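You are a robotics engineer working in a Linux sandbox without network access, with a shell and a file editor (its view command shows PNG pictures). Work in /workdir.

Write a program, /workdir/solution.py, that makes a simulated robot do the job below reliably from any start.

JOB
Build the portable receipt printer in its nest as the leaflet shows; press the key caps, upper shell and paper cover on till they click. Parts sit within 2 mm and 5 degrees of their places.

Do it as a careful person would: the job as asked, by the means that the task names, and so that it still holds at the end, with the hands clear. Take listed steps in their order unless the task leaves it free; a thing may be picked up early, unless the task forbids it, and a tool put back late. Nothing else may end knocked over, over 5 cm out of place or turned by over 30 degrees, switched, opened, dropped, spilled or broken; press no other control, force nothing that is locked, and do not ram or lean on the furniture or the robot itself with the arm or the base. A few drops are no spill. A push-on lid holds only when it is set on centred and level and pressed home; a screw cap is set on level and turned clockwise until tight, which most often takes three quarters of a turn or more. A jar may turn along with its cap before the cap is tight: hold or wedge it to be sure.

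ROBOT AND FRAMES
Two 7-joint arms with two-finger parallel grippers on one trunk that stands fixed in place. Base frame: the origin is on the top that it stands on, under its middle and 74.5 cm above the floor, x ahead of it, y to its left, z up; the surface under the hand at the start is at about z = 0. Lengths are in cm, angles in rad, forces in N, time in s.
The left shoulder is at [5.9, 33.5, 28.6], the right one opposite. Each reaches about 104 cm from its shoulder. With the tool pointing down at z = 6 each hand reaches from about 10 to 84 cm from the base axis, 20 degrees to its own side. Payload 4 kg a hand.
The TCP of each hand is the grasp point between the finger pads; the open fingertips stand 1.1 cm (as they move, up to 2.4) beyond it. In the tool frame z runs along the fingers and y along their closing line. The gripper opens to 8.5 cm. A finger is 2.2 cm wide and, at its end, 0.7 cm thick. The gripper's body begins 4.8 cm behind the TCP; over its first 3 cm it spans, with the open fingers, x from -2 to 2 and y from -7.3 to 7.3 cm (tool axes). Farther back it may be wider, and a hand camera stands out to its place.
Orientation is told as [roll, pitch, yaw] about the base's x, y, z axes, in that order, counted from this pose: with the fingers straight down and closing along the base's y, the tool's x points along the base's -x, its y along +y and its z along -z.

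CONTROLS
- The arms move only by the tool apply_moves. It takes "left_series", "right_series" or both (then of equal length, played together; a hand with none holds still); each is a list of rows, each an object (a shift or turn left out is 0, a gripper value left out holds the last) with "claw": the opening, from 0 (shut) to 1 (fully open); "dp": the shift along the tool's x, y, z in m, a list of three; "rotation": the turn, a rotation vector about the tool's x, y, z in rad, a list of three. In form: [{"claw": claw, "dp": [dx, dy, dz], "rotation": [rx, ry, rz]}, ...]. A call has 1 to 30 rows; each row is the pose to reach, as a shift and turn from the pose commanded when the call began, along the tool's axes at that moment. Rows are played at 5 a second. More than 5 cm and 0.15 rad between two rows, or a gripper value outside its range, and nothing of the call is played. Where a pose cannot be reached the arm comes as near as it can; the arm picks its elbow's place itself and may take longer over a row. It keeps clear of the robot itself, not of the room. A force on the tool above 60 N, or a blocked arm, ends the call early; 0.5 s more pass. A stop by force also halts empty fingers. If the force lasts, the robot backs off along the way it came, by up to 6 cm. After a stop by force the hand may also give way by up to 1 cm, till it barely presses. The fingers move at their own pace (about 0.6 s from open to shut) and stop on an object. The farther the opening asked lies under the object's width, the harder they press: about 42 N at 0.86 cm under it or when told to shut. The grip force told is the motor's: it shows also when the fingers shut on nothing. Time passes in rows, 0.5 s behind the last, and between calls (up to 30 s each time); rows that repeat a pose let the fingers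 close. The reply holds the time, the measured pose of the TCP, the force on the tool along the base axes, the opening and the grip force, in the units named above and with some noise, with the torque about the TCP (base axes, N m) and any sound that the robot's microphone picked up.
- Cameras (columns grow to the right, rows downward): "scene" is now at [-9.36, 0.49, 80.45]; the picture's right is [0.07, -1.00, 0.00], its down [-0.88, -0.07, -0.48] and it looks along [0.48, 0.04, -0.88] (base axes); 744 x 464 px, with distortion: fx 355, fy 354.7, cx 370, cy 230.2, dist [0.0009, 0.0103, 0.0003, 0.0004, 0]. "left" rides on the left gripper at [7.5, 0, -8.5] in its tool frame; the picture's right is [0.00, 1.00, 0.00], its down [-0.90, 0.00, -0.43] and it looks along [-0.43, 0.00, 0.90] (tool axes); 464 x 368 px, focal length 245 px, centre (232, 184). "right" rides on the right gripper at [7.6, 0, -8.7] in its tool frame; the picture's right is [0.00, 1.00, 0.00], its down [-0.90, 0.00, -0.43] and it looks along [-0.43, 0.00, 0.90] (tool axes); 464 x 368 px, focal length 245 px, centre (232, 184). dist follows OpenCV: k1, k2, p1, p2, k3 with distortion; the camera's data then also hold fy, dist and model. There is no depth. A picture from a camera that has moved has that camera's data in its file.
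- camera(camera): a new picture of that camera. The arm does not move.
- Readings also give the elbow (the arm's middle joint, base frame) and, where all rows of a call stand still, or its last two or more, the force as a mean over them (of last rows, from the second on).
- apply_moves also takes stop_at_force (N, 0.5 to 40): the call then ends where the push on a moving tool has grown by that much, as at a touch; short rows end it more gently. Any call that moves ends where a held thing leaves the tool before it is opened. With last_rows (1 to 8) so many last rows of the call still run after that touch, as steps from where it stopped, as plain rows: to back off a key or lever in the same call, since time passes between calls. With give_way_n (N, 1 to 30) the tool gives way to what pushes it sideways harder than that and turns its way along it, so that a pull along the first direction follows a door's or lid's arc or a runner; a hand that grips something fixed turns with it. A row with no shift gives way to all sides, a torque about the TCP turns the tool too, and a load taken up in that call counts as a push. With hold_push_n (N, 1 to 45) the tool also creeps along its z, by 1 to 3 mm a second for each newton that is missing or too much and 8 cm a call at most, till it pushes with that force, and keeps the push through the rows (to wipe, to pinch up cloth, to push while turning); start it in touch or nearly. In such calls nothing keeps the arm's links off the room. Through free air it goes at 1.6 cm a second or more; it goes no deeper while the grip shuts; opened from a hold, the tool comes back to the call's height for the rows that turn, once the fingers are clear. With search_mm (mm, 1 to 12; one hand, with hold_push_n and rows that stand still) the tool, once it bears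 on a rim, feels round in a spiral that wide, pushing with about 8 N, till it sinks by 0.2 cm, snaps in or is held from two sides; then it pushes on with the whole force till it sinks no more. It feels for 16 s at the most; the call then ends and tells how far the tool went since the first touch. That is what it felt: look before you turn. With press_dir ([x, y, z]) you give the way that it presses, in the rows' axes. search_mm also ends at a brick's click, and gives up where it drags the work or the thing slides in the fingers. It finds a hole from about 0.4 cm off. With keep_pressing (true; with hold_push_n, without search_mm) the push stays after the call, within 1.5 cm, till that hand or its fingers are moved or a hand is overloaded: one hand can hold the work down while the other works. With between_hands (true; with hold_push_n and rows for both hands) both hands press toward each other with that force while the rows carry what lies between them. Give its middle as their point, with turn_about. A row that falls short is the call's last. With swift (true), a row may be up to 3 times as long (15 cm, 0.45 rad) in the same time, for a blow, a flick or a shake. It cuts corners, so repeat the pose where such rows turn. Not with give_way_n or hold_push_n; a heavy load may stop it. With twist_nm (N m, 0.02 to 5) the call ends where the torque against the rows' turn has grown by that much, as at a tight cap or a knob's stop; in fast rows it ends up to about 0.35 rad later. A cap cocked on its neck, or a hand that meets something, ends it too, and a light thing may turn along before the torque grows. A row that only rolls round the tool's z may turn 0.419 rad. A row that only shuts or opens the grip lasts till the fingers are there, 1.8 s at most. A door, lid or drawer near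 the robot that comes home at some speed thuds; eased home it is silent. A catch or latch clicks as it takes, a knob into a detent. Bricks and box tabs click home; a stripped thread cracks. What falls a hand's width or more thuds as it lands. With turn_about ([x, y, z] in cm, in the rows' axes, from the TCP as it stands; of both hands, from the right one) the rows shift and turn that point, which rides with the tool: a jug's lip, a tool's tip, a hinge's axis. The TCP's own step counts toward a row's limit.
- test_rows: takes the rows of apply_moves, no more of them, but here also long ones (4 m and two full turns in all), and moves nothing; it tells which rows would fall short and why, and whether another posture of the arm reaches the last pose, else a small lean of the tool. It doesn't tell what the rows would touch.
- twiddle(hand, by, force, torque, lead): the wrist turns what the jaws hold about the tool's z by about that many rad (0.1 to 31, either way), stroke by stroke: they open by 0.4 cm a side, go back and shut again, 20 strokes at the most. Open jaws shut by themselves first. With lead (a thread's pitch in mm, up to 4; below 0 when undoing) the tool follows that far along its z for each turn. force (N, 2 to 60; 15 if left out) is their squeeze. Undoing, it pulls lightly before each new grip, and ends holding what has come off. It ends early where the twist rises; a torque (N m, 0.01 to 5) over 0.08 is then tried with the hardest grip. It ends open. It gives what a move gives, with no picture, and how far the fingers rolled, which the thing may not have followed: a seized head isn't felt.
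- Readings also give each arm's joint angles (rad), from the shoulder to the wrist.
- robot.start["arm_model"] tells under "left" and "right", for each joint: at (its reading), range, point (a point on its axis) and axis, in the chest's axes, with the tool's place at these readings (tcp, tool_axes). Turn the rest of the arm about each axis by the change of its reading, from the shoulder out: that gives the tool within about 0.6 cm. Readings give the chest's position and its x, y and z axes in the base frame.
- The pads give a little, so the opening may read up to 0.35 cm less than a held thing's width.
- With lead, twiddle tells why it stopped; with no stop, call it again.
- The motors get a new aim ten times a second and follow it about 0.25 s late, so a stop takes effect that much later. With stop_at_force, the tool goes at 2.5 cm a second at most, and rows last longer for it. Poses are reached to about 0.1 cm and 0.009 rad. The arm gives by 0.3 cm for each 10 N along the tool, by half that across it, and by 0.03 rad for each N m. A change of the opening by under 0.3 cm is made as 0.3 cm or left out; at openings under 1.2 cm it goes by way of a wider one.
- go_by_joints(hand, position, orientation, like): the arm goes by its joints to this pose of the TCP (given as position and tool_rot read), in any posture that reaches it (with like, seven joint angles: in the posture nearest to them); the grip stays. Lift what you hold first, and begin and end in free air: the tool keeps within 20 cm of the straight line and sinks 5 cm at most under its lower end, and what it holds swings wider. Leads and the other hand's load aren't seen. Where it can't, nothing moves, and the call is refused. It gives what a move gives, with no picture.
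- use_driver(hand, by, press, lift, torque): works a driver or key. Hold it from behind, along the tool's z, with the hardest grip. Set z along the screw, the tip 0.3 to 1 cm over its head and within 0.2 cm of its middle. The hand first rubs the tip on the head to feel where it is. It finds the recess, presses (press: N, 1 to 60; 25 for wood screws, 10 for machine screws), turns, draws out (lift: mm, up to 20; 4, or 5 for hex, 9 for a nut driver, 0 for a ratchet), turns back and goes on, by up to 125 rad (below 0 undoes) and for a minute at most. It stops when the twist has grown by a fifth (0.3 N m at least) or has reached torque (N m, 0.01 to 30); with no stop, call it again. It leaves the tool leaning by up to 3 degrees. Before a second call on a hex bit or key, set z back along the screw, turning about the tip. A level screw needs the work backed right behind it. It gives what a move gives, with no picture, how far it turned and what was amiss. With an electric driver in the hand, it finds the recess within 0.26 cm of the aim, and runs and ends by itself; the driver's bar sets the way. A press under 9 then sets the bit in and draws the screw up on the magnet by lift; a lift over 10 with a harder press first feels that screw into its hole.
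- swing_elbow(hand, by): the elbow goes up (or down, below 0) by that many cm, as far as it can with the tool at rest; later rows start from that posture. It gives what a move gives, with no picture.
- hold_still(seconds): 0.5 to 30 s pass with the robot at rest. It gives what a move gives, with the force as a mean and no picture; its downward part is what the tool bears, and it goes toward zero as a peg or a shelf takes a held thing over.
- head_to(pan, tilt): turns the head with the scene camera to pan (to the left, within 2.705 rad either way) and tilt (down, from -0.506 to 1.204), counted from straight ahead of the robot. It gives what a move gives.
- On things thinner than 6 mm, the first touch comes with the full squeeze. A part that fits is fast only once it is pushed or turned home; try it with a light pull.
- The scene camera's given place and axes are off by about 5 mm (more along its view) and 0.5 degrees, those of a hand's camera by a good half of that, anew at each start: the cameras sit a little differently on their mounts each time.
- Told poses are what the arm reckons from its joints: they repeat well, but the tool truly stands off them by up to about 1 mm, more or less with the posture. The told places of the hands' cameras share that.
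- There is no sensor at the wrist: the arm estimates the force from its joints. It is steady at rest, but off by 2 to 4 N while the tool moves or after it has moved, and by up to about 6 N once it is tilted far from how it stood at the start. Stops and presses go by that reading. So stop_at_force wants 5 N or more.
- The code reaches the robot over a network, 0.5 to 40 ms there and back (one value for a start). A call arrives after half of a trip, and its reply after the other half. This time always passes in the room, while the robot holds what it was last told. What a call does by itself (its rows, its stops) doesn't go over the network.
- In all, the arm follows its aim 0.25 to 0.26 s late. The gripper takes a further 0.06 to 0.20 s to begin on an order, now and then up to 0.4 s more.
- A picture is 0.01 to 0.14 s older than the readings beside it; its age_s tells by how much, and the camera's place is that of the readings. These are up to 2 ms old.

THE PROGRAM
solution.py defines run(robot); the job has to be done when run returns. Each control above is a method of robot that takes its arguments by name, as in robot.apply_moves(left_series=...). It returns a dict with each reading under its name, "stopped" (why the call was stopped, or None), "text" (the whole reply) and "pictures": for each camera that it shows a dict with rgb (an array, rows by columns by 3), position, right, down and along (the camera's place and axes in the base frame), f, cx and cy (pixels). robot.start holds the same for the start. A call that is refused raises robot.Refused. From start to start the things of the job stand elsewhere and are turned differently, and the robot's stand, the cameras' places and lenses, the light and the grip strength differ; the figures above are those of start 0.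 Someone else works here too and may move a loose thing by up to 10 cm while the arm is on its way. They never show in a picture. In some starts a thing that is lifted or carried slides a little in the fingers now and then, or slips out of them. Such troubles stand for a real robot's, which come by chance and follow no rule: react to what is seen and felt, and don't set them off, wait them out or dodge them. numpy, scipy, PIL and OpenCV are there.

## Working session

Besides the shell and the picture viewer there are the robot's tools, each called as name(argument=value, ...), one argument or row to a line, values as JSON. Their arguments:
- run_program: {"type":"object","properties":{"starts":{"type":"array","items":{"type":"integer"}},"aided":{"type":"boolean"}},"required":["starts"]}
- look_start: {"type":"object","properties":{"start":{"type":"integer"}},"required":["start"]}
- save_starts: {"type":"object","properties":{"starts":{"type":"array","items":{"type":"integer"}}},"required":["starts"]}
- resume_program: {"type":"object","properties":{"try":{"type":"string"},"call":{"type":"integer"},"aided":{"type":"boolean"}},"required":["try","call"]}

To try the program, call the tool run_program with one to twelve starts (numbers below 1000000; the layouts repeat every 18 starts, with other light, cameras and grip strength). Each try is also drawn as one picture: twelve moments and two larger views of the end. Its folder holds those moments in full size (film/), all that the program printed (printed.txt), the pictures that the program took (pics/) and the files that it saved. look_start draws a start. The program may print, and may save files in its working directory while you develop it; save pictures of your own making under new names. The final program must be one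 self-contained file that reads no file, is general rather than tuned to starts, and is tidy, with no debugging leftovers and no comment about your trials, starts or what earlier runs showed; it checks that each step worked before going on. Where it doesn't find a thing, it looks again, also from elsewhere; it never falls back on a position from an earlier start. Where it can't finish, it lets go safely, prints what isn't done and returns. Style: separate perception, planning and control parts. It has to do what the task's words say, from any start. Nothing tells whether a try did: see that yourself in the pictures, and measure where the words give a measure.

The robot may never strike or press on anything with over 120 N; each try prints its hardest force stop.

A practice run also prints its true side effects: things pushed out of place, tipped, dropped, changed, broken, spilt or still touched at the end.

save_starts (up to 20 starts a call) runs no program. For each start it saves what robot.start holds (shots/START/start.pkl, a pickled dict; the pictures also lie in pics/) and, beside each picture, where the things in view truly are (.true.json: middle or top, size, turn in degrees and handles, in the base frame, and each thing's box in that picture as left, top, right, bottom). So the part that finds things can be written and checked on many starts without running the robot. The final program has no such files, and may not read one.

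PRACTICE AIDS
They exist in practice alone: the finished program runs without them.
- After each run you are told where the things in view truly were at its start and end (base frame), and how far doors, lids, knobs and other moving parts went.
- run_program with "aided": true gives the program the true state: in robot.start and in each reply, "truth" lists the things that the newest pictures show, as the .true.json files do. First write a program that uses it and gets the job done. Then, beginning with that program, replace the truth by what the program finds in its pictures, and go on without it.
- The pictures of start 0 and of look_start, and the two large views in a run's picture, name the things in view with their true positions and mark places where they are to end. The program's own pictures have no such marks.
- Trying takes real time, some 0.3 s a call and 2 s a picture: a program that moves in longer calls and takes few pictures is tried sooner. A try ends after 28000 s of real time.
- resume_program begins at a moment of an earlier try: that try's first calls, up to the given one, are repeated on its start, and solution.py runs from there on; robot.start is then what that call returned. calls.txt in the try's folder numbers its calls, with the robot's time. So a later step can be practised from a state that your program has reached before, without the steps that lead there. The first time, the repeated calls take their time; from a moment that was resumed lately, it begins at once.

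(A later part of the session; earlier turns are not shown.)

View /tmp/m0.png

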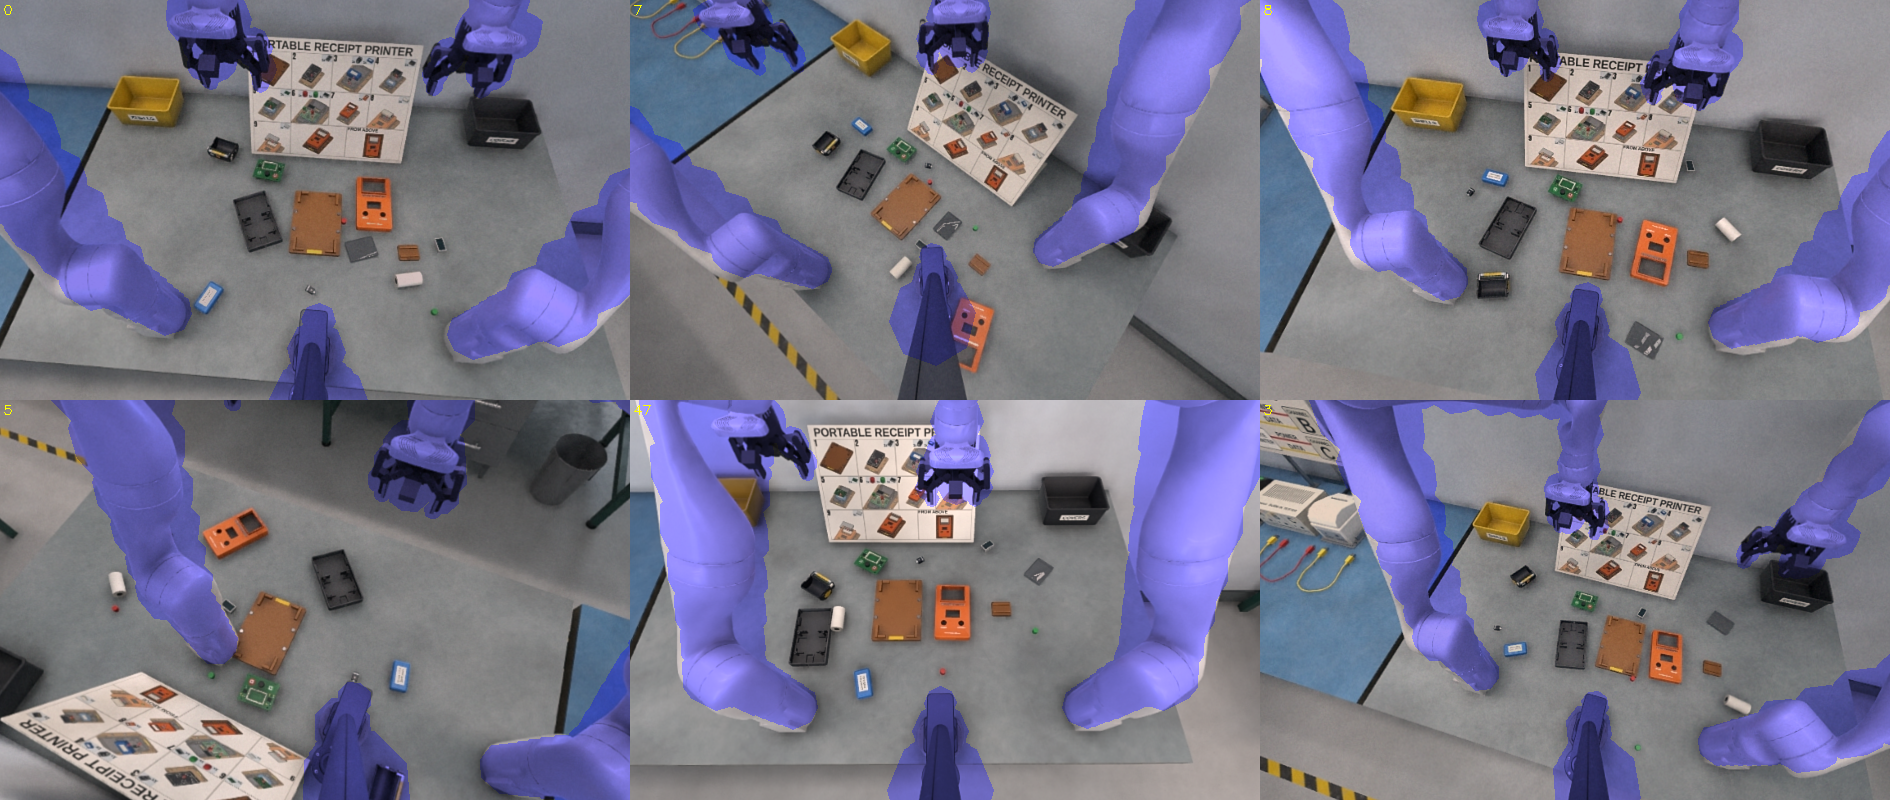

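```bash
cd /workdir; ls; ls src dev; wc -l src/* dev/*.py; cat src/a_head.py src/b_model.py
```

```text
__pycache__
dev
pics
runs
shots
solution.py
src
start0
dev:
ba.py
base.py
bundle.pkl
bundle.py
cal17.pkl
cfg.py
cmp.py
crops.py
data.py
flat.py
kin0.py
lib.py
mk.sh
mot0.py
names.py
pics.py
rect.py
sheet.py
tail.py
test_far.py
test_far.sh
test_near.py
test_near.sh
tomo.py
truthviews.py
why.py
zoom.py

src:
a_head.py
b_model.py
c_see.py
d_plan.py
e_control.py
f_job.py
    73 src/a_head.py
   187 src/b_model.py
   474 src/c_see.py
   286 src/d_plan.py
    76 src/e_control.py
   223 src/f_job.py
   104 dev/ba.py
    34 dev/base.py
    90 dev/bundle.py
     2 dev/cfg.py
     6 dev/cmp.py
    11 dev/crops.py
     7 dev/data.py
    16 dev/flat.py
    29 dev/kin0.py
    25 dev/lib.py
    62 dev/mot0.py
     5 dev/names.py
     3 dev/pics.py
    17 dev/rect.py
    16 dev/sheet.py
   125 dev/tail.py
    22 dev/test_far.py
    16 dev/test_near.py
    44 dev/tomo.py
    12 dev/truthviews.py
    10 dev/why.py
     6 dev/zoom.py
  1981 total
"""Builds the portable receipt printer in its nest, in the order of the leaflet.

Lengths are in cm, angles in rad, forces in N. A pose is a 4 x 4 matrix in the base frame.
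The file has five parts: models of the things, perception, planning, control, and the job.
"""
from collections import namedtuple
from itertools import islice, product
from operator import itemgetter

import cv2
import numpy as np
from scipy.spatial.transform import Rotation

PI = np.pi
SIDES = ("left", "right")
FINGERS_DOWN = np.diag([-1.0, 1.0, -1.0, 1.0])
CORNERS = np.array(list(product((-1, 1), repeat=3)), float)
first = itemgetter(0)


class Trouble(Exception):
    """A step did not work."""


def pose_at(x=0.0, y=0.0, z=0.0, yaw=0.0, pitch=0.0, roll=0.0):
    pose = np.eye(4)
    pose[:3, :3] = Rotation.from_euler("xyz", [roll, pitch, yaw]).as_matrix()
    pose[:3, 3] = x, y, z
    return pose


def shifted(pose, shift):
    out = pose.copy()
    out[:3, 3] += shift
    return out


def raised(pose, height):
    return shifted(pose, [0.0, 0.0, height])


def twisted(pose, twist):
    """The pose after a shift and a turn (a rotation vector) along its own axes."""
    step = np.eye(4)
    step[:3, :3] = Rotation.from_rotvec(twist[3:]).as_matrix()
    step[:3, 3] = twist[:3]
    return pose @ step


def inverse(pose):
    return np.linalg.inv(pose)


def twist_between(a, b):
    step = inverse(a) @ b
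    return np.r_[step[:3, 3], Rotation.from_matrix(step[:3, :3]).as_rotvec()]


def placed(pose, points):
    return np.asarray(points, float) @ pose[:3, :3].T + pose[:3, 3]


def heading(pose):
    return np.arctan2(pose[1, 0], pose[0, 0])


def wrapped(angle):
    return (angle + PI) % (2 * PI) - PI


def unit(v):
    return v / np.maximum(np.linalg.norm(v, axis=-1, keepdims=True), 1e-9)


# ======================================================================== models of the things

# Colours are given as multiples of the bench top's colour in the same picture.
BENCH = (1.0, 1.0, 1.0)
BROWN = (1.07, 0.72, 0.48)
YELLOW = (1.58, 1.3, 0.46)
STEEL = (1.35, 1.3, 1.3)
WHITE = (1.58, 1.5, 1.45)
PAPER = (1.45, 1.38, 1.3)
GREY = (0.56, 0.55, 0.58)
BLACK = (0.34, 0.34, 0.36)
CHARCOAL = (0.44, 0.43, 0.46)
SHADE = (0.46, 0.39, 0.36)
ORANGE = (1.56, 0.8, 0.42)
BLUE = (0.52, 0.86, 1.27)
PCB = (0.46, 0.78, 0.52)
GREEN = (0.56, 1.14, 0.66)
RED = (1.42, 0.55, 0.52)
GLASS = (0.3, 0.38, 0.42)
SMOKE = (0.62, 0.63, 0.66)

# A solid is a box, or a cylinder along one of its axes. Its edges are traced in pictures if `traced`.
Solid = namedtuple("Solid", "centre half colour axis fillet traced")
# A grip: its place on the part, the fingertips' height, the closing line's direction, the width held.
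# Only with a `fitting` grip is there room for the fingers where the part goes.
Grip = namedtuple("Grip", "x y tip direction width fitting")
# Where a part goes: on which host, at which pose there, how far above that it first meets its guides,
# for a part that clicks, where on it to press, and how far it slides in by itself where the fingers can't follow.
Seat = namedtuple("Seat", "host pose lead press slide", defaults=(None, 0.0))


def box(x, y, hx, hy, z0, z1, colour, fillet=0.0, traced=True, axis=-1):
    return Solid((x, y, (z0 + z1) / 2), (hx, hy, (z1 - z0) / 2), colour, axis, fillet, traced)


def post(x, y, r, z0, z1, colour, traced=True):
    return box(x, y, r, r, z0, z1, colour, traced=traced, axis=2)


def mirrored(solids, axes=(0,)):
    for axis in axes:
        flip = np.where(np.arange(3) == axis, -1, 1)
        solids = solids + [s._replace(centre=tuple(flip * s.centre)) for s in solids]
    return solids


def tray(x, y, hx, hy, wall, z0, z1, colour, traced=True):
    return ([box(x + s * (hx - wall / 2), y, wall / 2, hy, z0, z1, colour, traced=traced) for s in (-1, 1)]
            + [box(x, y + s * (hy - wall / 2), hx, wall / 2, z0, z1, colour, traced=traced) for s in (-1, 1)])


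class Shape:
    """A thing made of solids, in a frame whose origin lies under its middle."""

    def __init__(self, solids, fold=1, grips=(), seat=None, rests=(0.0,), lean=0.0, clear=False, sheens=(0.0,)):
        self.solids, self.grips, self.seat = solids, grips, seat
        self.fold = fold        # how many turns about z look alike; 0 for a round thing
        self.rests = rests      # the heights at which it may lie
        self.lean = lean        # how far it leans about its x axis as it stands
        self.clear = clear
        self.sheens = sheens    # how much white light its surface may mirror
        self.centres = np.array([s.centre for s in solids], float)
        self.halves = np.array([s.half for s in solids], float)
        self.colours = np.array([s.colour for s in solids], float)
        self.round = np.array([[s.axis >= 0 and k != s.axis for k in range(3)] for s in solids])
        low, high = (self.centres - self.halves).min(0), (self.centres + self.halves).max(0)
        self.middle, self.half, self.top = (low + high) / 2, (high - low) / 2, high[2]
        self.corners = self.middle + CORNERS * self.half
        self.radius = float(np.hypot(*self.half[:2]))
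        self.turns = [pose_at(yaw=2 * PI * k / (fold or 16)) for k in range(fold or 16)]

    def lying(self, x, y, yaw, z=None):
        return pose_at(x, y, self.rests[0] if z is None else z, yaw, roll=self.lean)


def across(width, tip, direction, fitting=True, slides=(0.0,), x=0.0, y=0.0):
    """Grips across a part, set off sideways by each of the slides."""
    return [Grip(x - s * np.sin(direction), y + s * np.cos(direction), tip, direction, width, fitting) for s in slides]


def key_cap(colour, x):
    return Shape([post(0, 0, 0.64, 0, 1.18, colour)], fold=0, grips=across(1.3, 0.55, 0, slides=(0, 0.5, -0.5)),
                 seat=Seat("board", pose_at(x, -1.5, 0.6), 0.55, (0, 0, 1.25)))


def parts_bin(colour):
    return Shape([box(0, 0, 8.0, 5.75, 0, 0.4, tuple(0.7 * c for c in colour), traced=False)]
                 + tray(0, 0, 8.5, 6.25, 0.6, 0, 7.5, colour), fold=2)


SHAPES = {
    "leaflet": Shape(
        [box(0, 14.85, 21, 14.85, 0, 0.3, PAPER), box(0, 27.6, 18.5, 0.9, 0.3, 0.31, (0.8, 0.72, 0.7), traced=False)]
        + [box(x, y, 2.2, 2.2, 0.3, 0.31, (1.0, 0.8, 0.7), traced=False)
           for x, y in [*product((-15, -5, 5, 15), (21, 12.8)), (-15, 4), (-2.5, 4.8), (12.5, 4.6)]], lean=1.1),
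    "yellow bin": parts_bin((1.35, 1.0, 0.25)),
    "black bin": parts_bin((0.36, 0.34, 0.36)),
    "nest": Shape(
        [box(0, 0, 6.24, 8.83, 0, 0.81, BROWN, fillet=0.12), box(0, -8.19, 1.81, 0.41, 0.81, 0.82, YELLOW)]
        + mirrored([box(4.98, 6.7, 0.27, 1.6, 0.8, 1.7, BROWN, traced=False), box(3.6, 8.1, 1.0, 0.27, 0.8, 1.7, BROWN, traced=False),
                    box(4.6, 6.7, 0.12, 1.6, 0.8, 1.4, BROWN, traced=False), box(3.6, 7.7, 1.0, 0.12, 0.8, 1.4, BROWN, traced=False),
                    post(5.5, 2.5, 0.38, 0.8, 1.13, STEEL)], (0, 1))),
    "upper shell": Shape(
        [box(0, 0, 4.4, 7.5, 0, 1.95, ORANGE, fillet=0.08), box(0, -1.0, 1.79, 1.08, 1.95, 1.96, SHADE),
         box(0, 4.64, 3.02, 2.11, 1.95, 1.96, SHADE, traced=False), box(0, 1.7, 3.1, 0.21, 1.95, 2.14, BENCH)]
        + mirrored([post(2.2, -3.6, 0.71, 1.95, 1.96, SHADE)]) + tray(0, 4.64, 3.24, 2.33, 0.22, 1.95, 2.58, ORANGE),
        grips=across(6.48, 2.05, 0, y=3.5) + across(4.66, 2.2, PI / 2, y=4.64),
        seat=Seat("lower shell", pose_at(z=1.8), 1.7, (0, 0.75, 1.95))),
    "lower shell": Shape(
        [box(0, 0, 4.3, 7.4, 0, 0.24, GREY, traced=False)] + tray(0, 0, 4.39, 7.49, 0.25, 0, 1.79, GREY)
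        + mirrored([post(3.0, -4.65, 0.3, 0.24, 2.28, GREY), post(3.0, 0.45, 0.3, 0.24, 2.28, GREY),
                    box(2.55, -4.23, 0.95, 0.11, 0.24, 1.04, GREY), box(2.55, -0.17, 0.95, 0.11, 0.24, 1.04, GREY),
                    box(3.55, -0.75, 0.11, 0.66, 0.24, 1.04, GREY), box(3.55, -3.65, 0.11, 0.66, 0.24, 1.04, GREY),
                    box(2.51, 1.17, 1.11, 0.13, 0.24, 1.9, GREY), box(3.92, 4.3, 0.24, 1.2, 0.24, 1.3, GREY, traced=False),
                    box(0.86, -5.97, 0.11, 1.27, 0.24, 0.73, GREY)])
        + [box(0, -4.79, 0.94, 0.11, 0.24, 0.68, GREY), box(0, -7.25, 0.4, 0.02, 0.42, 1.22, BENCH, axis=1, traced=False)],
        grips=(across(0.24, 1.12, 0, x=4.28, y=-2.1) + across(0.24, 1.12, 0, x=-4.28, y=-2.1)
               + across(0.24, 0.7, PI / 2, y=7.38)),
        seat=Seat("nest", pose_at(z=0.8), 1.0)),
    "board": Shape(
        [box(0, 0, 3.8, 3.0, 0, 0.15, PCB), post(0, -1.6, 0.68, 0.15, 1.06, BLACK), post(2.2, -1.5, 0.72, 0.15, 0.18, RED)]
        + tray(0, 1.1, 1.99, 1.26, 0.19, 0.15, 0.62, PAPER)
        + mirrored([box(2.85, 0.86, 0.46, 0.46, 0.15, 0.23, BLACK), box(2.2, -1.5, 0.4, 0.4, 0.15, 0.49, STEEL),
                    post(2.2, -1.5, 0.16, 0.49, 1.05, BENCH, traced=False)]),
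        rests=(1.4, 0.0), sheens=(0.0, 0.33),
        grips=across(7.6, -0.35, 0, slides=(0, 1.2, -1.2)) + across(3.94, 0.33, 0, y=1.1) + across(6.0, -0.35, PI / 2, False),
        seat=Seat("lower shell", pose_at(0, -2.1, 2.3), 0.55)),
    "battery": Shape(
        [box(0, 0, 3.32, 1.82, 0, 1.88, BLUE, fillet=0.5), box(0, 0, 2.02, 1.02, 1.88, 1.89, WHITE)], fold=2,
        grips=across(3.7, 1.15, PI / 2, slides=(0, 0.4, -0.4)) + across(6.7, 0.8, 0, False),
        seat=Seat("lower shell", pose_at(0, -2.2, 0.24), 0.85)),
    "roll": Shape(
        [box(0, 0, 2.85, 1.5, 0, 3.0, WHITE, axis=0)], fold=2, rests=(0.0, 0.8),
        grips=across(5.7, 2.3, 0) + across(3.0, 1.0, PI / 2, False, slides=(0, 1.2, -1.2)),
        seat=Seat("upper shell", pose_at(0, 4.62, -1.2), 3.85, slide=1.55)),
    "printer module": Shape(
        [box(0, 0, 3.05, 2.6, 0, 0.9, (0.24, 0.24, 0.27), traced=False), box(0, -2.6, 3.05, 0.1, 0, 2.6, BLACK),
         box(0, 2.05, 3.05, 0.7, 0, 2.9, BLACK, traced=False), box(0, 2.48, 2.77, 0.26, 2.95, 3.12, STEEL),
         box(0, 2.48, 2.0, 0.26, 3.12, 3.13, YELLOW), box(0, 1.97, 2.62, 0.17, 2.9, 2.95, GREY, traced=False)]
        + mirrored([box(3.19, 0.03, 0.11, 2.73, 0, 3.05, CHARCOAL), box(2.99, 1.97, 0.13, 0.7, 2.95, 3.09, STEEL),
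                    box(3.4, 0, 0.15, 2.4, 0.8, 2.3, BLACK, traced=False)]),
        grips=across(7.1, 2.35, 0, slides=(0.6, 0)) + across(5.5, 1.8, PI / 2, False),
        seat=Seat("lower shell", pose_at(0, 4.15, 0.24, PI), 1.75)),
    "cradle": Shape([box(0, 0, 2.5, 2.0, 0, 0.58, BROWN)] + mirrored([box(0, 1.0, 2.0, 0.2, 0.6, 1.1, BROWN, traced=False)], (1,)),
                    fold=2),
    "cover": Shape(
        [box(0, 0, 3.51, 2.61, 0, 1.17, SMOKE, fillet=0.06)], fold=2, clear=True,
        grips=across(7.0, 0.4, 0) + across(5.2, 0.4, PI / 2, slides=(0, 1, -1)),
        seat=Seat("upper shell", pose_at(0, 4.62, 1.8), 0.85, (0, 0, 1.2))),
    "red cap": key_cap(RED, 2.2),
    "green cap": key_cap(GREEN, -2.2),
    "display": Shape(
        [box(0, 0, 1.7, 1.0, 0, 1.23, STEEL), box(0, 0, 1.52, 0.82, 1.23, 1.24, GLASS)], fold=2, sheens=(0.0, 0.3, 1.7),
        grips=across(3.4, 0.6, 0) + across(2.0, 0.3, PI / 2, False, slides=(0, 0.8, -0.8)),
        seat=Seat("board", pose_at(0, 1.1, 0.16), 0.55)),
    "jack": Shape(
        [box(-0.17, 0, 0.94, 0.64, 0, 1.09, CHARCOAL, fillet=0.06), box(-0.7, 0, 0.12, 0.67, 0, 1.12, STEEL),
         box(0.18, 0, 0.22, 0.12, 1.09, 1.15, STEEL), box(0.94, 0, 0.17, 0.3, 0.28, 0.88, STEEL, axis=0, traced=False)],
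        grips=across(1.3, 0.55, PI / 2, x=-0.45) + across(2.2, 0.3, 0, False),
        seat=Seat("lower shell", pose_at(0, -6.05, 0.24, -PI / 2), 0.55)),
    "board rest": Shape([box(0, 0, 3.0, 2.2, 0, 1.4, BROWN, traced=False)], fold=2),
}
WALL = Shape([box(0, 69.5, 300, 50, -75, 200, BENCH)])      # in a level frame at the leaflet's lower edge
TALL = ("leaflet", "yellow bin", "black bin")
STEPS = ("lower shell", "jack", "battery", "printer module", "board", "red cap", "green cap", "display",
         "upper shell", "roll", "cover")

FULL_OPENING = 8.5


def fingertip(opening):
    """How far the fingertips stand beyond the TCP."""
    return float(np.interp(opening, [0, 2.1, 4.3, 5.5, 6.8, 7.6, 8.5], [2.39, 2.4, 2.21, 2.01, 1.72, 1.46, 1.1]))


def hand_boxes(opening, whole=True):
    """Centres and half sizes of boxes round the fingers and, for the whole hand, its body and cameras; in the tool frame."""
    w, t = opening / 2, fingertip(opening)
    finger = [(-1.1, 1.1, w, w + 0.72, t - 3.8, t), (-1.1, 1.1, w + 0.7, w + 1.28, t - 3.8, t - 0.55),
              (-1.9, 1.9, w - 0.1, w + 3.1, t - 6.0, t - 3.6), (-2.0, 2.0, 0.0, 6.4 + 0.22 * w, -9.2, -4.8)]
    spans = finger + [(a, b, -d, -c, e, f) for a, b, c, d, e, f in finger]
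    if whole:
        spans += [(-5.8, 3.8, -2.2, 2.2, -12.2, -8.2), (3.8, 10.5, -2.3, 2.3, -13.0, -8.0), (3.8, 8.8, -4.6, 4.6, -17.6, -13.2)]
    spans = np.array(spans).reshape(-1, 3, 2)
    return spans.mean(2), (spans[..., 1] - spans[..., 0]) / 2
```

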